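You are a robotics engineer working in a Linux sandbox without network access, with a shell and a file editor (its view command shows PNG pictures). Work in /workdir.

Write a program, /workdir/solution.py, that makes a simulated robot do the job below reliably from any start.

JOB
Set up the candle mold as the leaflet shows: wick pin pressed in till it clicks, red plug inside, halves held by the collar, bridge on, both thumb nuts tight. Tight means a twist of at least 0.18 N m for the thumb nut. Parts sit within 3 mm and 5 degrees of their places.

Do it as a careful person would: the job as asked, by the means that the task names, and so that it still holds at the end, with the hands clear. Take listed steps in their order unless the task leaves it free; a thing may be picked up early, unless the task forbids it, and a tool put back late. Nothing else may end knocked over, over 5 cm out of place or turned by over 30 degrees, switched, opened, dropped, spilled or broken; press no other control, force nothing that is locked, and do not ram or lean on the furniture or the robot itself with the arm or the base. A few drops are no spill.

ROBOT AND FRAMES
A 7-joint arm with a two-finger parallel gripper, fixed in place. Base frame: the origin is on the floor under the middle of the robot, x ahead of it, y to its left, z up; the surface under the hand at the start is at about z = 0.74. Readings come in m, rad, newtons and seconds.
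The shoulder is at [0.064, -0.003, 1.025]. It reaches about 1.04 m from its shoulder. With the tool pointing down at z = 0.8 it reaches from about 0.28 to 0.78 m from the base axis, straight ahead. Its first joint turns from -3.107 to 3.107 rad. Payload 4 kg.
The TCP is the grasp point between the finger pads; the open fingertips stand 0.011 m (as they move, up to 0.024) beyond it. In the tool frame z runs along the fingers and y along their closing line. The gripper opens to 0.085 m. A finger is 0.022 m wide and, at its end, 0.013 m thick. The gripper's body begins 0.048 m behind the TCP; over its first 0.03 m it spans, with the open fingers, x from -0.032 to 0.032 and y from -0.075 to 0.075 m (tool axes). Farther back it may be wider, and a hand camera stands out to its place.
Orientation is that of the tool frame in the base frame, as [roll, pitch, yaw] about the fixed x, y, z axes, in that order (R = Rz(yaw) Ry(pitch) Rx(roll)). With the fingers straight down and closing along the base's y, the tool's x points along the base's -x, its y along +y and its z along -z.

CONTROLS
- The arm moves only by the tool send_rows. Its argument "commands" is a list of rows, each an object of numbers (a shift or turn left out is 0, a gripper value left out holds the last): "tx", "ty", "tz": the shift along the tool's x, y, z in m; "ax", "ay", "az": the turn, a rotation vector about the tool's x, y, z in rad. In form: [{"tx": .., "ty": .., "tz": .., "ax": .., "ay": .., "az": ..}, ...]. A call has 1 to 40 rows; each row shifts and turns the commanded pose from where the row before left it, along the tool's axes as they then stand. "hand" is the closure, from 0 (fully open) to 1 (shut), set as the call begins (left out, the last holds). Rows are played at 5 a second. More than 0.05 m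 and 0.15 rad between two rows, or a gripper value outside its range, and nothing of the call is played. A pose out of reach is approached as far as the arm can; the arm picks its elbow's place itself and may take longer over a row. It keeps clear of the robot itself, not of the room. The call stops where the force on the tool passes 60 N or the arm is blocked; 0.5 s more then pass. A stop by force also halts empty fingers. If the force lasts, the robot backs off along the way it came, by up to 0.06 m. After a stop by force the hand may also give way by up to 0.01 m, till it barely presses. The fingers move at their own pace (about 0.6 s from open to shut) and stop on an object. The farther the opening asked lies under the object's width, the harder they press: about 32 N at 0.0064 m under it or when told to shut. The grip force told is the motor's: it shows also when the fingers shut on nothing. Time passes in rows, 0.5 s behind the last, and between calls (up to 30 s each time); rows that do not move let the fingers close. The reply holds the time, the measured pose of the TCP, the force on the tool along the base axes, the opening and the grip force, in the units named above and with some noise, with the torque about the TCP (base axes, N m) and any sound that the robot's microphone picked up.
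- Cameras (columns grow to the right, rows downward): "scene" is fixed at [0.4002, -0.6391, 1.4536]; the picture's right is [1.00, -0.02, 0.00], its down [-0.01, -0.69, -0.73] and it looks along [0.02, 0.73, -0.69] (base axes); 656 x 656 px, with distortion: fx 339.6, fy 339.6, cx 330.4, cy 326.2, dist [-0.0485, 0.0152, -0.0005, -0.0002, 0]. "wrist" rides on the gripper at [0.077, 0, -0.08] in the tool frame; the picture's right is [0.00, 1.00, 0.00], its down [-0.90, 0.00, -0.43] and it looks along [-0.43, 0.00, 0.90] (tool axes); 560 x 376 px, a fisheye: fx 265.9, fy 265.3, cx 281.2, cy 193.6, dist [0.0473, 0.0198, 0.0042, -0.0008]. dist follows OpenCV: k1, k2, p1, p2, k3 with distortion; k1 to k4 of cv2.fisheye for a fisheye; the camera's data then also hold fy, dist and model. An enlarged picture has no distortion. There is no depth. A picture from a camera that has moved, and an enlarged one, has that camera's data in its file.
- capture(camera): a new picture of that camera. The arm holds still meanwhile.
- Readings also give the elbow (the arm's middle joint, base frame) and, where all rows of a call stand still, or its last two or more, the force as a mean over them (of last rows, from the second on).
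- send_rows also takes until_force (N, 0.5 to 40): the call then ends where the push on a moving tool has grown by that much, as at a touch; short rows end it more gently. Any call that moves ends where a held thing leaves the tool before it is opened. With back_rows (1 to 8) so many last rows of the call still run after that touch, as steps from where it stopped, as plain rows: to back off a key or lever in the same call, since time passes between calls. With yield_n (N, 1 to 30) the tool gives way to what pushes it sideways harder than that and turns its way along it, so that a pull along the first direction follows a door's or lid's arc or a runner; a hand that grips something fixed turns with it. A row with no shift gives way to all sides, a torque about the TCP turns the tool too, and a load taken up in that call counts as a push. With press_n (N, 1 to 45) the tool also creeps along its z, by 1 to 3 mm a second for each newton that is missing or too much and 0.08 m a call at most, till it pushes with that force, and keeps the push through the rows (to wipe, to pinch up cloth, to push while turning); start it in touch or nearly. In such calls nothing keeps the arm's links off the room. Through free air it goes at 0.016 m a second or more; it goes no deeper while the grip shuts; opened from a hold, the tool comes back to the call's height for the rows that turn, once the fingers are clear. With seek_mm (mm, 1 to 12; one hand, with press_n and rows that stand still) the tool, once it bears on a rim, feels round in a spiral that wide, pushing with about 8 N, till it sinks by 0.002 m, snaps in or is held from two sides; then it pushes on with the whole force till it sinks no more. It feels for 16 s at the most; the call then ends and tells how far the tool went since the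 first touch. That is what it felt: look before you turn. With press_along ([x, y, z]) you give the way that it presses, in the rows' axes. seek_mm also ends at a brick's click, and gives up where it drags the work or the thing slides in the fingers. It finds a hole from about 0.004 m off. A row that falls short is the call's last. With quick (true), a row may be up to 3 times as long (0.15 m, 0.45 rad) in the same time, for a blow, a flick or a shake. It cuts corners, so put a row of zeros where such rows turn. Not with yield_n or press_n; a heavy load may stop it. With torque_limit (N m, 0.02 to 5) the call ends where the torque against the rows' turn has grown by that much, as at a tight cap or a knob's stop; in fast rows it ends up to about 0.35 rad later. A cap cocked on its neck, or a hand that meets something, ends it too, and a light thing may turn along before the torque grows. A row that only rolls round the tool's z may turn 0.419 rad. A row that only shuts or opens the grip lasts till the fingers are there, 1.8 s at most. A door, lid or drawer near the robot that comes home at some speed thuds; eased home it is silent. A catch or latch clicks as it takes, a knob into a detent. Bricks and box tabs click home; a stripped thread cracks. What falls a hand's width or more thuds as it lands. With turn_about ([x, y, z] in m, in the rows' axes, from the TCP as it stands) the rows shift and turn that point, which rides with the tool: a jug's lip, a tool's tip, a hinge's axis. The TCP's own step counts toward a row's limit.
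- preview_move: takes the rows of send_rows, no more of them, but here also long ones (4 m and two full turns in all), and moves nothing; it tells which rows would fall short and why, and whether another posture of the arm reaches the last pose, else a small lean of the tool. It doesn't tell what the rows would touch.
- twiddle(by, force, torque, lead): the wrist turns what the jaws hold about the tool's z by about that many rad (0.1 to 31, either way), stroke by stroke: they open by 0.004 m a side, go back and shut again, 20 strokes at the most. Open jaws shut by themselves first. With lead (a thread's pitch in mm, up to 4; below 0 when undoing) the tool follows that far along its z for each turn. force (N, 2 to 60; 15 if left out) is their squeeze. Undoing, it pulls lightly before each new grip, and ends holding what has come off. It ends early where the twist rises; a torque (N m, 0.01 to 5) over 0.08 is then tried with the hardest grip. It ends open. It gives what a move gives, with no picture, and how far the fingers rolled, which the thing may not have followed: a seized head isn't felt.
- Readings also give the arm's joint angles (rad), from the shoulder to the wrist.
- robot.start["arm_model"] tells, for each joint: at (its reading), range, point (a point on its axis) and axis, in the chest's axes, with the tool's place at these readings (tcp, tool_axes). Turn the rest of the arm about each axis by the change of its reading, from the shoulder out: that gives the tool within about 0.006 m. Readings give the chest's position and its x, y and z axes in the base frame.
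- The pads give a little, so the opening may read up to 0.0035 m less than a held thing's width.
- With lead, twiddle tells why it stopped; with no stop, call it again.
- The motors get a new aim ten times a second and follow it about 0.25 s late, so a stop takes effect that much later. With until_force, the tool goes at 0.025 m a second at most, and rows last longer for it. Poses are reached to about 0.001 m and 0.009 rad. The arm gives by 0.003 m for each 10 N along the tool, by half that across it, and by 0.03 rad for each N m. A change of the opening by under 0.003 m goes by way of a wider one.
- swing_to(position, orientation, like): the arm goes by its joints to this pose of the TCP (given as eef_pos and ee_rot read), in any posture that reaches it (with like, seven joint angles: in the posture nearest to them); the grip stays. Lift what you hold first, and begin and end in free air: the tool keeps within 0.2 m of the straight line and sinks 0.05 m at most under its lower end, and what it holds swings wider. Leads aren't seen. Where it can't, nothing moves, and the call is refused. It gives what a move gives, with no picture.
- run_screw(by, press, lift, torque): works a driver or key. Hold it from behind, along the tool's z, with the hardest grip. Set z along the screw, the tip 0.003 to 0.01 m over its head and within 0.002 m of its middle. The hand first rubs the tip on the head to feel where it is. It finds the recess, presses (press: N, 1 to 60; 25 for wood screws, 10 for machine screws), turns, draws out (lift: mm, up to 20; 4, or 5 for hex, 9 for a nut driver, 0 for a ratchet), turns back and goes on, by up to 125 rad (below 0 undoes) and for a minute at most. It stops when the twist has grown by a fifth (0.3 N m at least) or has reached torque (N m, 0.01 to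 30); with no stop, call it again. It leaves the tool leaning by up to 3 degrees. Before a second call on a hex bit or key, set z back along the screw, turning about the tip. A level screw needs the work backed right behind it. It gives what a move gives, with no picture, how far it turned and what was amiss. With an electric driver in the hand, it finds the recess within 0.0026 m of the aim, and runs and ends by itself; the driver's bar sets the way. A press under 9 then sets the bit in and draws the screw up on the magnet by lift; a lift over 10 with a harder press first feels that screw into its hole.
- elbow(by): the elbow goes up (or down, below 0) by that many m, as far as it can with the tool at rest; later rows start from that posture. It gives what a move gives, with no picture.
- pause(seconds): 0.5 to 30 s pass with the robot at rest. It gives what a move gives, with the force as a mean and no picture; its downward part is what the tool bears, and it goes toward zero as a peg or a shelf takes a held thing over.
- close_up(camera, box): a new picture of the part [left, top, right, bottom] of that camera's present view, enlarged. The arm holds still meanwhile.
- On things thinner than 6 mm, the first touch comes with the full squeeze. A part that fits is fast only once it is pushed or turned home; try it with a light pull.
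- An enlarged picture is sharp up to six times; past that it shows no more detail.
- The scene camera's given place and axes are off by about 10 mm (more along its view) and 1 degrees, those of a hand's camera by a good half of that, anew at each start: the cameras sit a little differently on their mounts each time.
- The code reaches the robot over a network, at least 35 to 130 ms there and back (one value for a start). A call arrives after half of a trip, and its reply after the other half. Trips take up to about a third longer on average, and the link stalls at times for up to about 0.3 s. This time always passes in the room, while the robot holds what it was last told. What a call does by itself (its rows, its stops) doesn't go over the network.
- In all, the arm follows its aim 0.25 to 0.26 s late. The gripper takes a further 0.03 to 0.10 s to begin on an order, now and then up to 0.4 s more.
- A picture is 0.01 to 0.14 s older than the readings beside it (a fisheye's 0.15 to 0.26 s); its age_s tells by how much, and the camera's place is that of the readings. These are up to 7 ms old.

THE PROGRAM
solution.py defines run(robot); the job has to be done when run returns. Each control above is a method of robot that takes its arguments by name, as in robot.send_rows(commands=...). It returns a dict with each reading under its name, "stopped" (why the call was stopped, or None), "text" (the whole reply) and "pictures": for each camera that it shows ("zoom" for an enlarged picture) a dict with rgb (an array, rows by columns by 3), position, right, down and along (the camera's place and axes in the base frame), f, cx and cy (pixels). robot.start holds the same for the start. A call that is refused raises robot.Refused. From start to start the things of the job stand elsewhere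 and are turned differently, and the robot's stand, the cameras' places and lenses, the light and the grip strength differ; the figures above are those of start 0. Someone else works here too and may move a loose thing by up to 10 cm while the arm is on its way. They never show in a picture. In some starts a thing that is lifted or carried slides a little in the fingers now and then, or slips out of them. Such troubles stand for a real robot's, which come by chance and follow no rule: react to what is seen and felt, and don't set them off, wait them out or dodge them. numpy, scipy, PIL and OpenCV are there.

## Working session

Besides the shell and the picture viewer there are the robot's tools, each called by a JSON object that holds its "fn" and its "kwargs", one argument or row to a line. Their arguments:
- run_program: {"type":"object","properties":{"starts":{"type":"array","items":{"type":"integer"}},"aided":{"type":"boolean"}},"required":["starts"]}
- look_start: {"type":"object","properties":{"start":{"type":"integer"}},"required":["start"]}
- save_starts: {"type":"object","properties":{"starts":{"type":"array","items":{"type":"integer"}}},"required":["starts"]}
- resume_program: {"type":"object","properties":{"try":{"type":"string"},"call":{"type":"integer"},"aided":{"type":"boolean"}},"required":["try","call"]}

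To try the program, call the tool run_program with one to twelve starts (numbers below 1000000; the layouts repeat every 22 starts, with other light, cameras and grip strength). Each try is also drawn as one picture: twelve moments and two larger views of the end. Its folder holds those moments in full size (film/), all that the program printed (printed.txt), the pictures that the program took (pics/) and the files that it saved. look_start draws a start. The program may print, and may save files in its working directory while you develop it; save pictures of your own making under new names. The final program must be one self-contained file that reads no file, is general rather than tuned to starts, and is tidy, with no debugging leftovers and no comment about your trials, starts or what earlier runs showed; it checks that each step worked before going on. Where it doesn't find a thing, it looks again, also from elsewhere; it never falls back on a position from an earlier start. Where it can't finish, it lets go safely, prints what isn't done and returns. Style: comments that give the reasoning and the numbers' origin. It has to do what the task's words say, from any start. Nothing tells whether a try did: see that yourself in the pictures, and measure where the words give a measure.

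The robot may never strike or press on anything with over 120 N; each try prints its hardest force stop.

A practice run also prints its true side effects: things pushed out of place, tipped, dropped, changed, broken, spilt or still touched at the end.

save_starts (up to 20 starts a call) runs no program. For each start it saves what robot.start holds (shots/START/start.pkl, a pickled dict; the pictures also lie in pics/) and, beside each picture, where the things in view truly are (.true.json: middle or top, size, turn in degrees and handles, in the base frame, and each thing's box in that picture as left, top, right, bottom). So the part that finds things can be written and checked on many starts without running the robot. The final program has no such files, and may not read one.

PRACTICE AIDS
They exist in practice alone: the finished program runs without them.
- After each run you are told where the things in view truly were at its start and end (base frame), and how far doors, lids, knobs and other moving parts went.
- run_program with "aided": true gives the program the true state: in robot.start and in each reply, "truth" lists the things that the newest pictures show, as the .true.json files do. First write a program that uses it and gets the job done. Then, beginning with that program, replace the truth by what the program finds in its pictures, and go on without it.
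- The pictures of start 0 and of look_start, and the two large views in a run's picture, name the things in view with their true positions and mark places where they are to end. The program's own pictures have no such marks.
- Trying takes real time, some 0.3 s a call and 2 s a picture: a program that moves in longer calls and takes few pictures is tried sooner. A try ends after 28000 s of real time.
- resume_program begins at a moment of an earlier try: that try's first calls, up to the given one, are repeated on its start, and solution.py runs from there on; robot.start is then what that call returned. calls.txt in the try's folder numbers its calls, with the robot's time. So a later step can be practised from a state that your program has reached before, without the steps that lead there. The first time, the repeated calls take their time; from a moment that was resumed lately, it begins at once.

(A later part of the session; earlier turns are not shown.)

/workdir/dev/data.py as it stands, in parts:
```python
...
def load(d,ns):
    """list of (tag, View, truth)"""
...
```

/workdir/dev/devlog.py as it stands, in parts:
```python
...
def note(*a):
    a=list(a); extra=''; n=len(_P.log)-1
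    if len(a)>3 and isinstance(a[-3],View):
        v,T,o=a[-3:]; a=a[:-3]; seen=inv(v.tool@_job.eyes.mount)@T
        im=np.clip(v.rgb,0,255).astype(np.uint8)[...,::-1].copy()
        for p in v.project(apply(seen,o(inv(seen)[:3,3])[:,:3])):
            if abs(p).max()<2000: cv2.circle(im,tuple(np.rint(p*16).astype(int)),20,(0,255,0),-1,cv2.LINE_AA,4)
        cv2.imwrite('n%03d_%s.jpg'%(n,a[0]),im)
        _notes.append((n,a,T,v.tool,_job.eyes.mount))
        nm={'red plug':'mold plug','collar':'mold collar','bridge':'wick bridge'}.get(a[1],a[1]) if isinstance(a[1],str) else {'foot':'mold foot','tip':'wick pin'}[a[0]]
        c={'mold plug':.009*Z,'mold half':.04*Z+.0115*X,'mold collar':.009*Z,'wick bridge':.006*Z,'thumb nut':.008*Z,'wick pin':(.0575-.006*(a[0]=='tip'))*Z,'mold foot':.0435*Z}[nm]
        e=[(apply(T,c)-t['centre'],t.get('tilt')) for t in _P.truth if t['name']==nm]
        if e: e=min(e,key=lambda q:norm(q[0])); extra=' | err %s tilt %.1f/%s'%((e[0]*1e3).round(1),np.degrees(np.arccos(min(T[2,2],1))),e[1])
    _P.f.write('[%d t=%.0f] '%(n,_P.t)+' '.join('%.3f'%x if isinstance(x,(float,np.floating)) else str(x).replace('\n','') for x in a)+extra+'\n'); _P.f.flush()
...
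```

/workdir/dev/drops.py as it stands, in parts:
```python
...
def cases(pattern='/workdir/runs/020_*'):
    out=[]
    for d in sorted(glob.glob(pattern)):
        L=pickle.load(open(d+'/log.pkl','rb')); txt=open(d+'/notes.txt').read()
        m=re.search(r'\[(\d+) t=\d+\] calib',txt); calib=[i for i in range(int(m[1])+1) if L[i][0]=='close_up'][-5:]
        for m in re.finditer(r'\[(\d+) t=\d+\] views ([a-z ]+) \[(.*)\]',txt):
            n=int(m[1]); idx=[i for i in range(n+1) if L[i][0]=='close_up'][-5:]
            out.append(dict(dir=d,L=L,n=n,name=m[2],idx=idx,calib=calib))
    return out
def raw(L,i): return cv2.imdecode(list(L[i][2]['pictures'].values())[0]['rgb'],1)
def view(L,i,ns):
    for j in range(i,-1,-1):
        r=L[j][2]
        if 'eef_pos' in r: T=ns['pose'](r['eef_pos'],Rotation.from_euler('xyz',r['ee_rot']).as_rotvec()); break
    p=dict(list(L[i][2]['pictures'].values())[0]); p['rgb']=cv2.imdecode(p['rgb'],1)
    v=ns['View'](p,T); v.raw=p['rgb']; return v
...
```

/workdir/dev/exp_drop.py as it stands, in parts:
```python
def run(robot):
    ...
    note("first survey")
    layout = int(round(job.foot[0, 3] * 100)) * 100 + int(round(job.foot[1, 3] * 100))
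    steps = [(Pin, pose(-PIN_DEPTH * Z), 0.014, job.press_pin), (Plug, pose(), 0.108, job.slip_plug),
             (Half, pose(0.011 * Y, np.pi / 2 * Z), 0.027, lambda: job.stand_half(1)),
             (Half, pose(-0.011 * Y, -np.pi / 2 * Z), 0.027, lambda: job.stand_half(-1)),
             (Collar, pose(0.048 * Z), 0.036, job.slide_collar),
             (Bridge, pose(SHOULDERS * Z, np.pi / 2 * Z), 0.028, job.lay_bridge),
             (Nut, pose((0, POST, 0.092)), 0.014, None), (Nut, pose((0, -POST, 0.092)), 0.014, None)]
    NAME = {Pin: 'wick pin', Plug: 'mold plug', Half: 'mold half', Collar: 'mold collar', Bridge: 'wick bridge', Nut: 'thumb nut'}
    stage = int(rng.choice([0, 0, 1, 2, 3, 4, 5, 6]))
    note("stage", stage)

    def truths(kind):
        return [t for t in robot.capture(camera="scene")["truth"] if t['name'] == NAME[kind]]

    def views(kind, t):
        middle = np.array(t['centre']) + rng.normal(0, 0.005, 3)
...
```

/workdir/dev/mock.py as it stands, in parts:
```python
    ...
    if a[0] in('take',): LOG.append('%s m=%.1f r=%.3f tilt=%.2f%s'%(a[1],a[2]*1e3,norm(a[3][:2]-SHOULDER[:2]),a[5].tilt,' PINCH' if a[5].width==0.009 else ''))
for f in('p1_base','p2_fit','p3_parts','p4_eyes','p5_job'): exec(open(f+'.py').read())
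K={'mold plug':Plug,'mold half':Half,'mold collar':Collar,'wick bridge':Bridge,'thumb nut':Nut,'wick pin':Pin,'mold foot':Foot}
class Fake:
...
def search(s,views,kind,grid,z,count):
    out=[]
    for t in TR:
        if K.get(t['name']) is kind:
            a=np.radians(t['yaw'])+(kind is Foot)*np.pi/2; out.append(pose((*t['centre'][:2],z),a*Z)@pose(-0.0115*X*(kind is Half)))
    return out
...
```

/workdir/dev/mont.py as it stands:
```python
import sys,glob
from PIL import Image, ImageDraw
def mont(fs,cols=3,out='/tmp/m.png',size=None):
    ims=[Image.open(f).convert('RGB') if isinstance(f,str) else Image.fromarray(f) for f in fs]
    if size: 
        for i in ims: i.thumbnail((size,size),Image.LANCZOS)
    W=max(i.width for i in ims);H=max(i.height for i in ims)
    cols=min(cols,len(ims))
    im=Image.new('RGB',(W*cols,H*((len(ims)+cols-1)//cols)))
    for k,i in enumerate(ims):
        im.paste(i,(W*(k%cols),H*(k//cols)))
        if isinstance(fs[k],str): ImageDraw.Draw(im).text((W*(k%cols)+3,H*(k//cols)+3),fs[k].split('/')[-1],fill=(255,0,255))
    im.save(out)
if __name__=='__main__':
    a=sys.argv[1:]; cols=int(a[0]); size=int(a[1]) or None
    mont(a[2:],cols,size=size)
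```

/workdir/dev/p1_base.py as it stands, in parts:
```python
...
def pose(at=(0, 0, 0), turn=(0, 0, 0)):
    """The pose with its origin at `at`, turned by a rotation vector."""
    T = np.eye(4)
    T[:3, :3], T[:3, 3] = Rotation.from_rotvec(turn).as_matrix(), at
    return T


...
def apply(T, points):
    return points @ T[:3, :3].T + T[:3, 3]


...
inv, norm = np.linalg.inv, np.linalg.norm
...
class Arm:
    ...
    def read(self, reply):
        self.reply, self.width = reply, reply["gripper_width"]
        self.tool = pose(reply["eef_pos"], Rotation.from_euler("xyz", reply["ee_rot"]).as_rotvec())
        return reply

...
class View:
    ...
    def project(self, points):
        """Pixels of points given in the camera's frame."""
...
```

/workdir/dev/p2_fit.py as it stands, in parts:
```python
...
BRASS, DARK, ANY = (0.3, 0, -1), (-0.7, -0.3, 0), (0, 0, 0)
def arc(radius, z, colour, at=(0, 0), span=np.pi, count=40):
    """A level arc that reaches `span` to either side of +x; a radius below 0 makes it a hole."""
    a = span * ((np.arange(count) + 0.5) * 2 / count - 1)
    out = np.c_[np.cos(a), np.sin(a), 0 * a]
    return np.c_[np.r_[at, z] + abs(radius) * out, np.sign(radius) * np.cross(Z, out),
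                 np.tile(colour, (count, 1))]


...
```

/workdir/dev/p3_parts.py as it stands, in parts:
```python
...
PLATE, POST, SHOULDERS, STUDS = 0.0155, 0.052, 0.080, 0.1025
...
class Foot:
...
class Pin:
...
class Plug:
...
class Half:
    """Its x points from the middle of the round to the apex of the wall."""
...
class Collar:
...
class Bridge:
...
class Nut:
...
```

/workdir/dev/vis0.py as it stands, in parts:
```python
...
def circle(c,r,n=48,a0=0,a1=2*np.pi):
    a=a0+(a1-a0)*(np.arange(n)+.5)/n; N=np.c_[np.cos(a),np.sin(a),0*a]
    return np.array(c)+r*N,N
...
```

View /tmp/m1.png

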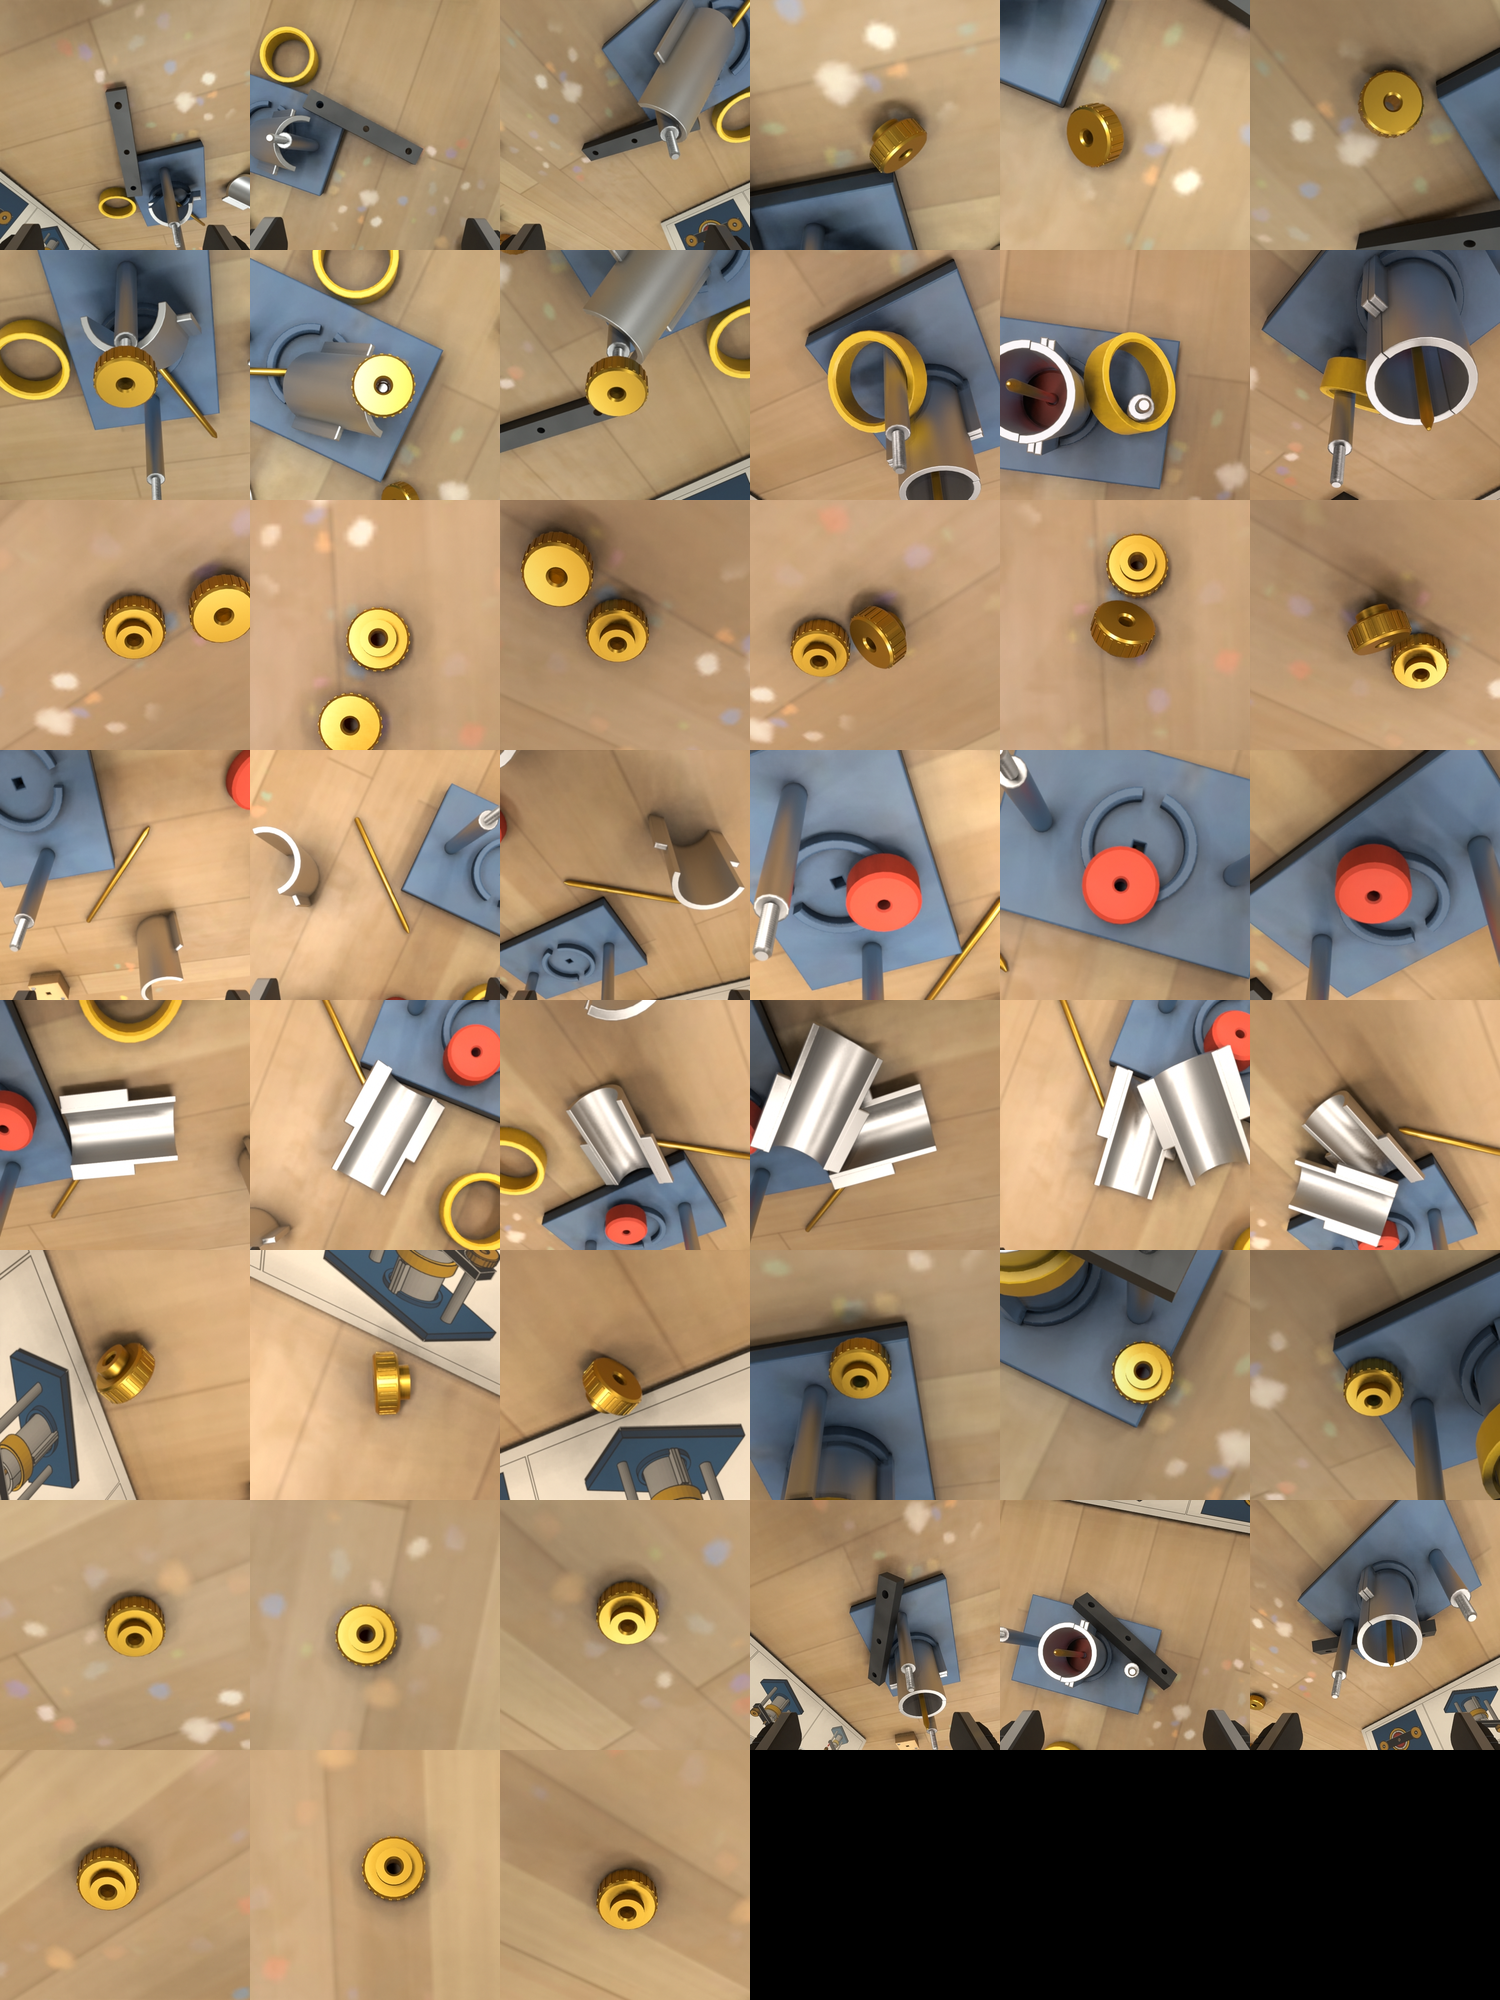

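View /tmp/m.png

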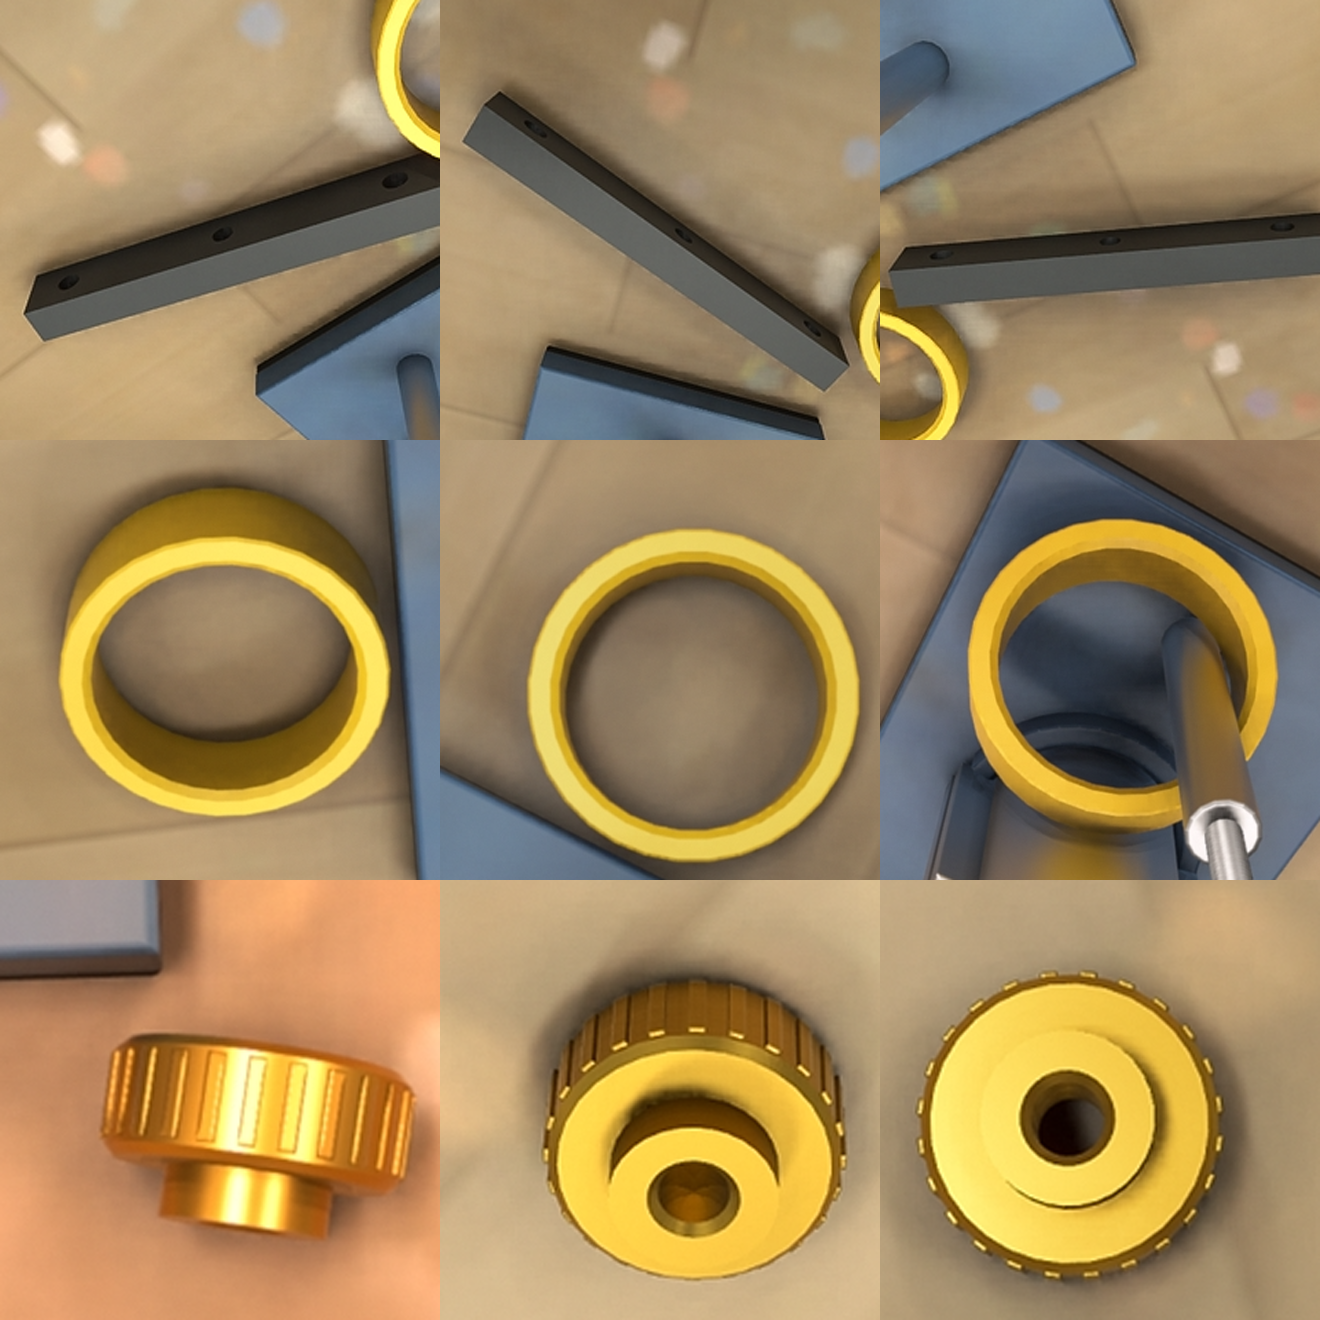

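```bash
cd /workdir/dev && cat > c1.py <<'E'
from drops import *
import sys
C=cases()
def wood(c):
    L=c['L']; i=[i for i in range(c['n']) if L[i][0]=='capture' and L[i][1]['camera']=='wrist'][2:8]
    return np.median([np.median(np.log(raw(L,j)[:240,140:420].astype(np.float32)+10),axis=(0,1)) for j in i],0)
def like(im,w,name):
    t=np.log(cv2.GaussianBlur(im.astype(np.float32),(0,0),0.8)+10)-w
    u,v,b=t[...,0]-t[...,1],t[...,1]-t[...,2],t[...,1]
    return u,v,b
if __name__=='__main__':
    for k,j,pts in[(1,2,[(290,280),(285,312),(100,100),(400,400)]),(2,2,[(300,270),(290,290),(280,250),(330,190),(60,60)]),(6,2,[(270,270),(270,240),(280,310),(280,330)]),(11,2,[(330,320),(350,360),(350,290),(200,200)]),(0,2,[(330,285),(80,420)]),(27,2,[(330,240),(380,290)]),(18,2,[(280,280),(250,320)]),(4,2,[(270,320),(400,400)]),(20,2,[(295,280),(270,215)])]:
        c=C[k]; im=raw(c['L'],c['idx'][j]); w=wood(c); u,v,b=like(im,w,0)
        print(k,c['name'],np.exp(w).round()-10,[(im[y,x].tolist(),np.round([u[y,x],v[y,x],b[y,x]],2).astype(float).round(2).tolist()) for x,y in pts])
    ims=[]
    for k,j in[(1,0),(2,0),(6,2),(11,2),(0,2),(27,0),(18,2),(20,2)]:
        c=C[k]; im=raw(c['L'],c['idx'][j]); u,v,b=like(im,wood(c),0)
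        ims.append(im)
        for a,s in((u,.6),(v,.8),(b,1.5)): ims.append(cv2.applyColorMap(np.clip(128+a/s*128,0,255).astype(np.uint8),cv2.COLORMAP_TURBO)[...,::-1].copy())
    mont(ims,8,size=190)
E
python3 c1.py
```

```text
1 thumb nut [254. 182. 125.] [([235, 209, 141], [-0.24, -0.02, 0.2]), ([255, 238, 107], [-0.23, 0.38, 0.24]), ([161, 149, 150], [-0.24, -0.36, -0.19]), ([242, 163, 108], [0.06, 0.03, -0.1])]
2 mold half [179. 149. 109.] [([238, 242, 241], [-0.19, -0.29, 0.46]), ([176, 170, 158], [-0.14, -0.22, 0.12]), ([219, 215, 204], [-0.16, -0.24, 0.34]), ([106, 99, 86], [-0.11, -0.16, -0.37]), ([179, 152, 110], [-0.01, 0.01, 0.01])]
6 mold half [187. 162. 126.] [([149, 137, 119], [-0.06, -0.1, -0.16]), ([255, 255, 255], [-0.14, -0.23, 0.43]), ([255, 255, 255], [-0.14, -0.23, 0.43]), ([254, 254, 255], [-0.14, -0.23, 0.43])]
11 mold half [199. 170. 134.] [([234, 234, 231], [-0.15, -0.21, 0.18]), ([72, 83, 95], [-0.27, -0.35, -0.66]), ([147, 140, 129], [-0.11, -0.15, -0.18]), ([115, 136, 159], [-0.31, -0.37, -0.21])]
0 bridge [254. 182. 125.] [([125, 101, 85], [-0.12, -0.2, -0.55]), ([205, 129, 42], [0.12, 0.65, -0.33])]
27 bridge [201. 166. 126.] [([185, 151, 111], [0.01, 0.04, -0.09]), ([178, 146, 107], [0.0, 0.04, -0.13])]
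18 thumb nut [197. 160. 123.] [([254, 237, 116], [-0.13, 0.43, 0.37]), ([254, 252, 142], [-0.19, 0.3, 0.43])]
4 thumb nut [179. 149. 109.] [([246, 249, 200], [-0.18, -0.08, 0.48]), ([70, 90, 108], [-0.39, -0.45, -0.46])]
20 wick pin [228. 184. 138.] [([255, 232, 124], [-0.11, 0.33, 0.2]), ([226, 175, 66], [0.03, 0.61, -0.06])]
```

View /tmp/m.png

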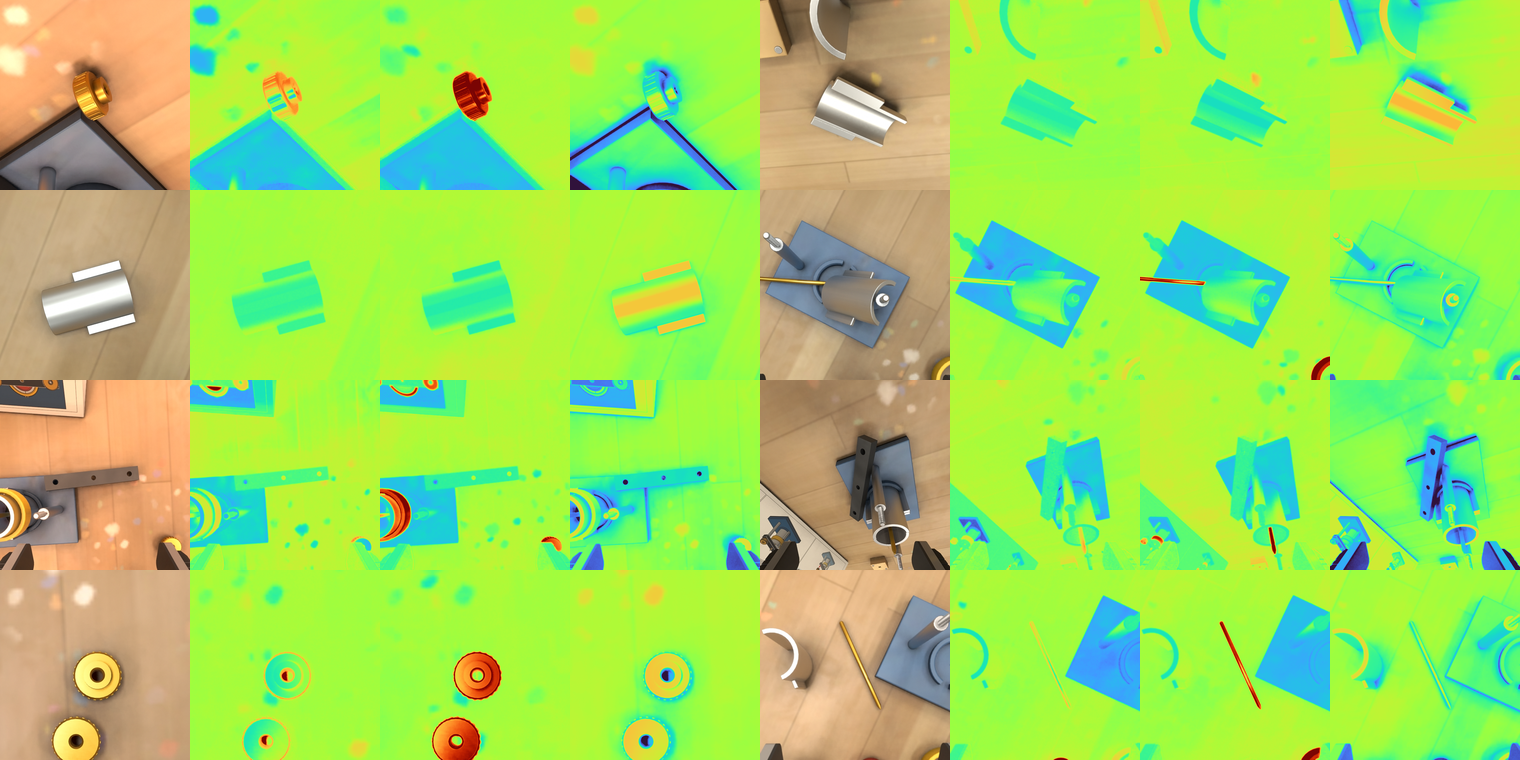

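```bash
cd /workdir/dev && cat > f1.py <<'E'
from drops import *
import sys,time
def note(*a): pass
for f in('p1_base','p2_fit','p3_parts','p4_eyes','p5_job_v1'): exec(open(f+'.py').read())
ns=globals()
def turned(profile, spacing, span=np.pi):
    rows = []
    profile = np.array(profile) / 1000
    for a, b in zip(profile, profile[1:]):
        count = int(norm(b - a) / spacing) + 1
        rise, = [(b - a) / count]
        for r, z in a + (np.arange(count)[:, None] + 0.5) * rise:
            ring = arc(r, z, ANY, span=span, count=int(2 * span * r / spacing) + 1)
            normal = rise[1] * np.cross(ring[:, 3:6], Z) - rise[0] * Z
            rows.append(np.c_[ring[:, :3], normal * 2 * span * r / len(ring)])
    return np.vstack(rows)
def block(low, high, spacing):
    low, high = np.array([low, high]) / 1000
    counts = ((high - low) / spacing).astype(int) + 1
    cell = (high - low) / counts
    cells = np.indices(counts).reshape(3, -1).T
    rows = []
    for axis, side in product(range(3), (-1, 1)):
        face = cells[cells[:, axis] == (side > 0) * (counts[axis] - 1)]
        out = side * np.eye(3)[axis]
        rows.append(np.c_[low + (face + 0.5 + out / 2) * cell, np.tile(out * cell.prod() / cell[axis], (len(face), 1))])
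    return np.vstack(rows)
Pin.skin=turned([(0,0),(1.8,0),(2.5,1),(2.5,110),(0.8,115),(0,115)],0.0007)
Plug.skin=turned([(0,0),(18.4,0),(18.4,15.4),(16,18),(0,18)],0.001)
Collar.skin=turned([(23.5,0),(29,0),(29,18),(23.5,18),(23.5,0)],0.0014)
Nut.skin=turned([(0,0),(7.2,0),(7.2,6),(13.8,6),(13.8,16),(0,16)],0.0008)
Half.skin=np.vstack([turned([(19.2,0),(22.8,0),(22.8,80),(19.2,80),(19.2,0)],0.002,np.pi/2)]+[block((0.5,y,0),(3.5,y+7.8,47.3),0.002) for y in(-30.6,22.8)]+[block((0,y,0),(0.5,y+3.6,80),0.002) for y in(-22.8,19.2)])
Bridge.skin=block((-66,-10,0),(66,10,12),0.0015)
Foot.skin=np.vstack([turned([(6,0),(6,80),(2.5,80),(2.5,102.5)],0.002)+[0,y,0,0,0,0] for y in(-POST,POST)])
def ramp(x,a,b): return np.clip((x-a)/(b-a),0,1)
def likeness(view,kind,wood,blue):
    t=np.log(view.rgb+10)-wood
    r,g,b=np.moveaxis(t,2,0); grey=(r-b)/blue
    if kind is Plug: return ramp(r-g,0.1,0.6)
    if kind in(Pin,Collar,Nut): return np.maximum(ramp(2*g-r-b,0.05,0.5),0.5*ramp(view.rgb[...,1],225,245)*(2*g-r-b>0))
    L=np.minimum(ramp(grey,0.05,0.35),ramp(grey,0.95,0.7))
    return L*(ramp(g,-0.9,-0.5) if kind is Half else ramp(g,-0.25,-0.55))
def masked(view,mount,L,known):
    seen=apply(inv(view.tool@mount),known); px=np.rint(view.project(seen)).astype(int)
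    ok=((px>=0)&(px<L.shape[::-1])).all(1); m=np.zeros(L.shape,np.uint8); m[px[ok,1],px[ok,0]]=1
    k=int(view.focal[0]*0.003/0.2)|1
    return np.where(cv2.dilate(m,np.ones((k,k),np.uint8)),0.35,L).astype(np.float32)
def locate(views,mount,Ls,kind,middle,floor,seed=0,BASE=0.4):
    rng=np.random.default_rng(seed)
    centre=kind.skin[:,:3].mean(0); skin=(rng.permutation(kind.skin)-np.r_[centre,0,0,0]).astype(np.float32)
    size=norm(skin[:,:3],axis=1).max(); area=norm(skin[:,3:],axis=1).sum()/4
    cams=[inv(v.tool@mount).astype(np.float32) for v in views]
    def score(R,at,maps,count):
        s=skin[:count]; R=R.astype(np.float32); at=at.astype(np.float32); tot=0
        for v,cam,m in zip(views,cams,maps):
            M=(cam[:3,:3]@R).transpose(0,2,1); o=apply(cam,at)
            px=v.project(s[:,:3]@M+o[:,None]).astype(np.float32)
            facing=np.maximum(-(M@(o/norm(o,axis=1,keepdims=True))[...,None])[...,0]@s[:,3:].T,0)
            tot=tot+(facing*cv2.remap(m,px,None,cv2.INTER_LINEAR)).sum(1)
        low=(R[:,2]@s[:,:3].T).min(1)+at[:,2]
        gap=low-floor(at)
        return tot*len(skin)/len(s)/area/len(views)/(1-BASE)-np.maximum(-gap-0.001,0)*30-0.05*ramp(gap,0.001,0.005)
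    N=3000
    R=Rotation.random(N,rng).as_matrix(); at=middle+rng.uniform(-0.03,0.03,(N,3))
    for k,step in enumerate(np.geomspace(0.012,0.0002,28)):
        maps=[cv2.GaussianBlur(L-BASE,(0,0),max(.5,step/3*v.focal[0]/0.23)) for L,v in zip(Ls,views)]
        keep=int(64*0.88**k)+3; count=int(100*1.15**k); tries=20
        if k==0:
            i=np.argsort(-score(R,at,maps,count))[:keep]; R,at=R[i],at[i]
        R,at=R[:keep],at[:keep]
        d=rng.normal(0,1,(keep,tries,6))*step*rng.random((keep,tries,1))*(rng.random((keep,tries,6))<0.5); d[:,0]=0
        lever=np.sqrt((skin[:,:3]**2).mean(0).sum()-(skin[:,:3]**2).mean(0))
        Rn=R[:,None]@Rotation.from_rotvec((d[...,3:]/lever).reshape(-1,3)).as_matrix().reshape(keep,tries,3,3)
        for j,f in enumerate(((1,-1,-1),(-1,1,-1),(-1,-1,1))): Rn[:,1+j]=R*f; d[:,1+j]=0
        an=at[:,None]+(R[:,None]@d[...,:3,None])[...,0]
        s=score(Rn.reshape(-1,3,3),an.reshape(-1,3),maps,count).reshape(keep,tries)
        b=s.argmax(1); order=np.argsort(-s.max(1)); R,at=Rn[order,b[order]],an[order,b[order]]
    T=np.eye(4); T[:3,:3]=R[0]; T[:3,3]=at[0]-R[0]@centre
    return T,s.max()
NM={'red plug':('mold plug',Plug),'collar':('mold collar',Collar),'bridge':('wick bridge',Bridge),'thumb nut':('thumb nut',Nut),'wick pin':('wick pin',Pin),'mold half':('mold half',Half)}
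K={a:b for a,b in NM.values()}
def centre_of(kind): return kind.height/2*Z+0.0115*X*(kind is Half)
def setup(c):
    L=c['L']; N=pickle.load(open(c['dir']+'/notes.pkl','rb')); mount=N[0][4]
    views=[view(L,i,ns) for i in c['idx']]
    truth=sum([L[i][2]['truth'] for i in c['idx']],[])
    ft=[t for i in range(c['n']) for t in L[i][2].get('truth',[]) if t['name']=='mold foot'][-1]
    foot=pose((*ft['centre'][:2],0.7555),np.radians(ft['yaw']+90)*Z)
    cv=[view(L,i,ns) for i in c['calib']]
    def tone(pts):
        return np.median(np.vstack([cv2.remap(np.log(v.rgb+10),v.project(apply(inv(v.tool@mount)@foot,pts))[None].astype(np.float32),None,cv2.INTER_LINEAR,borderMode=cv2.BORDER_REPLICATE)[0] for v in cv]),0)
    wood=tone(Foot.marks[:,:3]*1.4-PLATE*Z); bl=tone(Foot.marks[:,:3]*0.8)-wood
    txt=open(c['dir']+'/notes.txt').read(); middle=np.array(re.search(r'\[%d t=\d+\] views [a-z ]+ \[(.*)\]'%c['n'],txt)[1].split(),float)
    nm,kind=NM[c['name']]
    tr=min([t for t in truth if t['name']==nm],key=lambda t:norm(t['centre']-middle))
    known=[apply(foot,Foot.skin[:,:3])]
    for t in {str(np.round(t['centre'],2)):t for t in truth}.values():
        if t['name'] in K and norm(np.subtract(t['centre'],tr['centre']))>0.004 and t['tilt']<5:
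            k=K[t['name']]; known.append(apply(pose(t['centre'],np.radians(t['yaw'])*Z)@pose(-centre_of(k)),k.skin[:,:3]))
    return views,mount,kind,middle,tr,foot,wood,bl[0]-bl[2],np.vstack(known)
if __name__=='__main__':
    C=cases(); ims=[]
    for k in (list(map(int,sys.argv[1:])) or range(len(C))):
        c=C[k]; views,mount,kind,middle,tr,foot,wood,blue,known=setup(c)
        Ls=[masked(v,mount,likeness(v,kind,wood,blue),known) for v in views]
        floor=lambda at:0.74+PLATE*(abs(apply(inv(foot),at)[:,:2])<(0.05,0.075)).all(1)
        for seed in range(2):
            t0=time.time(); T,s=locate(views,mount,Ls,kind,middle,floor,seed)
            print(k,kind.name,'score %.2f'%s,'err',((apply(T,centre_of(kind))-tr['centre'])*1e3).round(1),'tilt %.0f/%d'%(np.degrees(np.arccos(T[2,2])),tr['tilt']),T[:3,2].round(2),'%.1fs'%(time.time()-t0))
        for j in(0,2):
            im=np.dstack([(Ls[j]*255).astype(np.uint8)]*3)//2+views[j].raw//2
            for p in views[j].project(apply(inv(views[j].tool@mount)@T,kind.skin[::5,:3])): cv2.circle(im,tuple(np.rint(p).astype(int)),1,(0,200,0),-1)
            ims.append(im)
    mont(ims,8,size=190)
E
python3 f1.py
```

```text
0 bridge score 0.50 err [-0.1  0.8 -0.8] tilt 9/10 [-0.01 -0.16  0.99] 2.9s
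0 bridge score 0.49 err [-0.1  0.9 -0.8] tilt 9/10 [-0.02 -0.16  0.99] 2.5s
1 thumb nut score 0.65 err [-0.2  0.5  0.4] tilt 91/90 [ 0.99 -0.16 -0.01] 2.8s
1 thumb nut score 0.65 err [-0.3  0.4  0.3] tilt 93/90 [ 0.98 -0.2  -0.05] 2.8s
2 mold half score 1.11 err [-0.5  0.6  1.3] tilt 91/90 [-0.8   0.59 -0.01] 2.6s
2 mold half score 1.11 err [-0.5  0.5  1.5] tilt 90/90 [-0.8   0.59 -0.  ] 2.3s
3 mold half score 1.16 err [-0.7  0.6  2. ] tilt 91/90 [ 0.91  0.41 -0.02] 2.2s
3 mold half score 1.16 err [-0.7  0.5  1.7] tilt 91/90 [ 0.91  0.41 -0.01] 2.4s
4 thumb nut score 0.60 err [-2.1 -0.7  5.3] tilt 144/0 [ 0.57  0.11 -0.81] 2.7s
4 thumb nut score 0.60 err [ 0.3 -0.2  6.3] tilt 168/0 [-0.19 -0.08 -0.98] 2.5s
5 thumb nut score 0.44 err [ 1.6 -1.2  5.9] tilt 147/0 [-0.49  0.25 -0.84] 2.8s
5 thumb nut score 0.45 err [ 0.  -0.7  5.8] tilt 173/0 [-0.04  0.11 -0.99] 2.7s
6 mold half score 0.88 err [-1.3  2.1  7.5] tilt 90/90 [-0.77  0.64  0.  ] 2.3s
6 mold half score 0.91 err [ 1.1 -1.3  4.8] tilt 91/90 [-0.69  0.72 -0.02] 2.1s
7 bridge score 0.48 err [-0.2  0.7 -0.4] tilt 85/90 [0.34 0.94 0.08] 2.3s
7 bridge score 0.48 err [-0.3  0.7 -0.3] tilt 95/90 [-0.34 -0.94 -0.08] 2.1s
8 thumb nut score 0.87 err [ 0.8 -0.6  0.9] tilt 172/180 [-0.13  0.04 -0.99] 2.5s
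8 thumb nut score 0.87 err [ 0.9 -0.8  0.9] tilt 172/180 [-0.12  0.08 -0.99] 2.2s
9 thumb nut score 0.76 err [-0.4  0.7 -0.2] tilt 91/90 [ 0.13 -0.99 -0.02] 2.5s
9 thumb nut score 0.63 err [-1.8 -0.8  1.4] tilt 128/90 [ 0.61 -0.49 -0.62] 2.9s
10 wick pin score 0.56 err [0.3 0.6 0.1] tilt 96/99 [-0.22  0.97 -0.1 ] 2.5s
10 wick pin score 0.56 err [ 0.2  0.9 -0. ] tilt 96/99 [-0.22  0.97 -0.1 ] 2.3s
11 mold half score 0.57 err [-2.4 -1.8 -4.6] tilt 48/44 [ 0.12 -0.73  0.67] 2.1s
11 mold half score 0.53 err [  5.   -0.2 -15. ] tilt 89/44 [ 0.67 -0.74  0.02] 2.2s
12 mold half score 0.54 err [  1.3  -1.  -15.6] tilt 78/44 [ 0.83 -0.52  0.2 ] 2.0s
12 mold half score 0.53 err [  2.3  -2.7 -17.9] tilt 89/44 [ 0.85 -0.53  0.02] 2.4s
13 collar score 0.66 err [-0.   0.3 -0.2] tilt 178/180 [-0.03 -0.   -1.  ] 2.1s
13 collar score 0.66 err [-0.1  0.4 -0.1] tilt 1/180 [0.02 0.   1.  ] 2.3s
14 bridge score 0.55 err [ 0.7  1.9 -3.9] tilt 8/10 [ 0.1  -0.11  0.99] 2.2s
14 bridge score 0.55 err [ 0.6  1.1 -3.2] tilt 9/10 [ 0.08 -0.13  0.99] 2.5s
15 thumb nut score 0.92 err [ 0.6 -0.5 -0.5] tilt 48/45 [-0.52  0.52  0.67] 2.5s
15 thumb nut score 0.92 err [ 0.6 -0.3 -0.8] tilt 47/45 [-0.52  0.5   0.69] 2.5s
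16 thumb nut score 0.45 err [ 2.3 -0.3 -0.6] tilt 41/0 [-0.66  0.01  0.75] 2.5s
16 thumb nut score 0.45 err [ 0.8 -0.2  4.8] tilt 172/0 [-0.14 -0.02 -0.99] 3.0s
17 collar score 0.45 err [-0.3 -0.5 -0.5] tilt 137/42 [-0.23  0.64 -0.74] 3.0s
17 collar score 0.45 err [-0.4 -0.6 -0.5] tilt 137/42 [-0.24  0.64 -0.74] 2.0s
18 thumb nut score 0.87 err [-0.   0.4  0.7] tilt 175/180 [-0.07  0.04 -1.  ] 2.4s
18 thumb nut score 0.87 err [0.2 0.2 0.8] tilt 172/180 [-0.12  0.07 -0.99] 2.6s
19 thumb nut score 0.96 err [-0.6  0.5  0. ] tilt 48/45 [ 0.66 -0.32  0.68] 2.6s
19 thumb nut score 0.96 err [-0.5  0.5 -0.3] tilt 47/45 [ 0.65 -0.35  0.68] 2.9s
20 wick pin score 0.86 err [-0.5 -0.6  0. ] tilt 90/90 [-0.65 -0.76  0.  ] 2.3s
20 wick pin score 0.72 err [7.5 8.8 0. ] tilt 90/90 [-0.65 -0.76 -0.  ] 2.6s
21 red plug score 1.03 err [ 0.2  0.2 -1.5] tilt 159/0 [ 0.34 -0.08 -0.94] 2.6s
21 red plug score 1.05 err [ 0.7  0.  -2.4] tilt 163/0 [ 0.24 -0.16 -0.96] 2.6s
22 mold half score 1.12 err [ 0.4 -0.3  0.8] tilt 89/90 [-0.99  0.11  0.01] 2.4s
22 mold half score 1.12 err [ 0.4 -0.2  1.1] tilt 89/90 [-0.99  0.11  0.01] 2.0s
23 mold half score 1.21 err [ 19.9 -19.5  11.5] tilt 103/90 [-0.71  0.67 -0.22] 2.7s
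23 mold half score 1.20 err [ 17.7 -22.1   4.1] tilt 98/90 [-0.64  0.75 -0.13] 2.0s
24 thumb nut score 0.73 err [ 0.2 -0.4  0.1] tilt 90/90 [-0.41  0.91  0.  ] 2.4s
24 thumb nut score 0.62 err [-2.5  0.6  0.8] tilt 120/90 [ 0.64  0.58 -0.5 ] 2.6s
25 thumb nut score 0.82 err [0.3 0.4 0.2] tilt 173/180 [-0.12 -0.03 -0.99] 3.1s
25 thumb nut score 0.82 err [ 0.3  0.4 -0.1] tilt 174/180 [-0.09 -0.03 -1.  ] 2.8s
26 thumb nut score 0.89 err [ 0.3 -0.1  0.1] tilt 175/180 [-0.07 -0.03 -1.  ] 3.1s
26 thumb nut score 0.89 err [ 0.3 -0.1  0. ] tilt 176/180 [-0.07 -0.02 -1.  ] 2.8s
27 bridge score 0.97 err [-0.1  0.7 -1.3] tilt 37/40 [ 0.54 -0.27  0.8 ] 2.5s
27 bridge score 0.97 err [-0.1  0.7 -1.5] tilt 40/40 [ 0.57 -0.29  0.77] 2.3s
28 thumb nut score 0.86 err [-0.2 -0.2  0.5] tilt 174/180 [-0.03  0.11 -0.99] 2.8s
28 thumb nut score 0.85 err [0.1 0.3 0.6] tilt 174/180 [-0.11  0.01 -0.99] 2.8s
```

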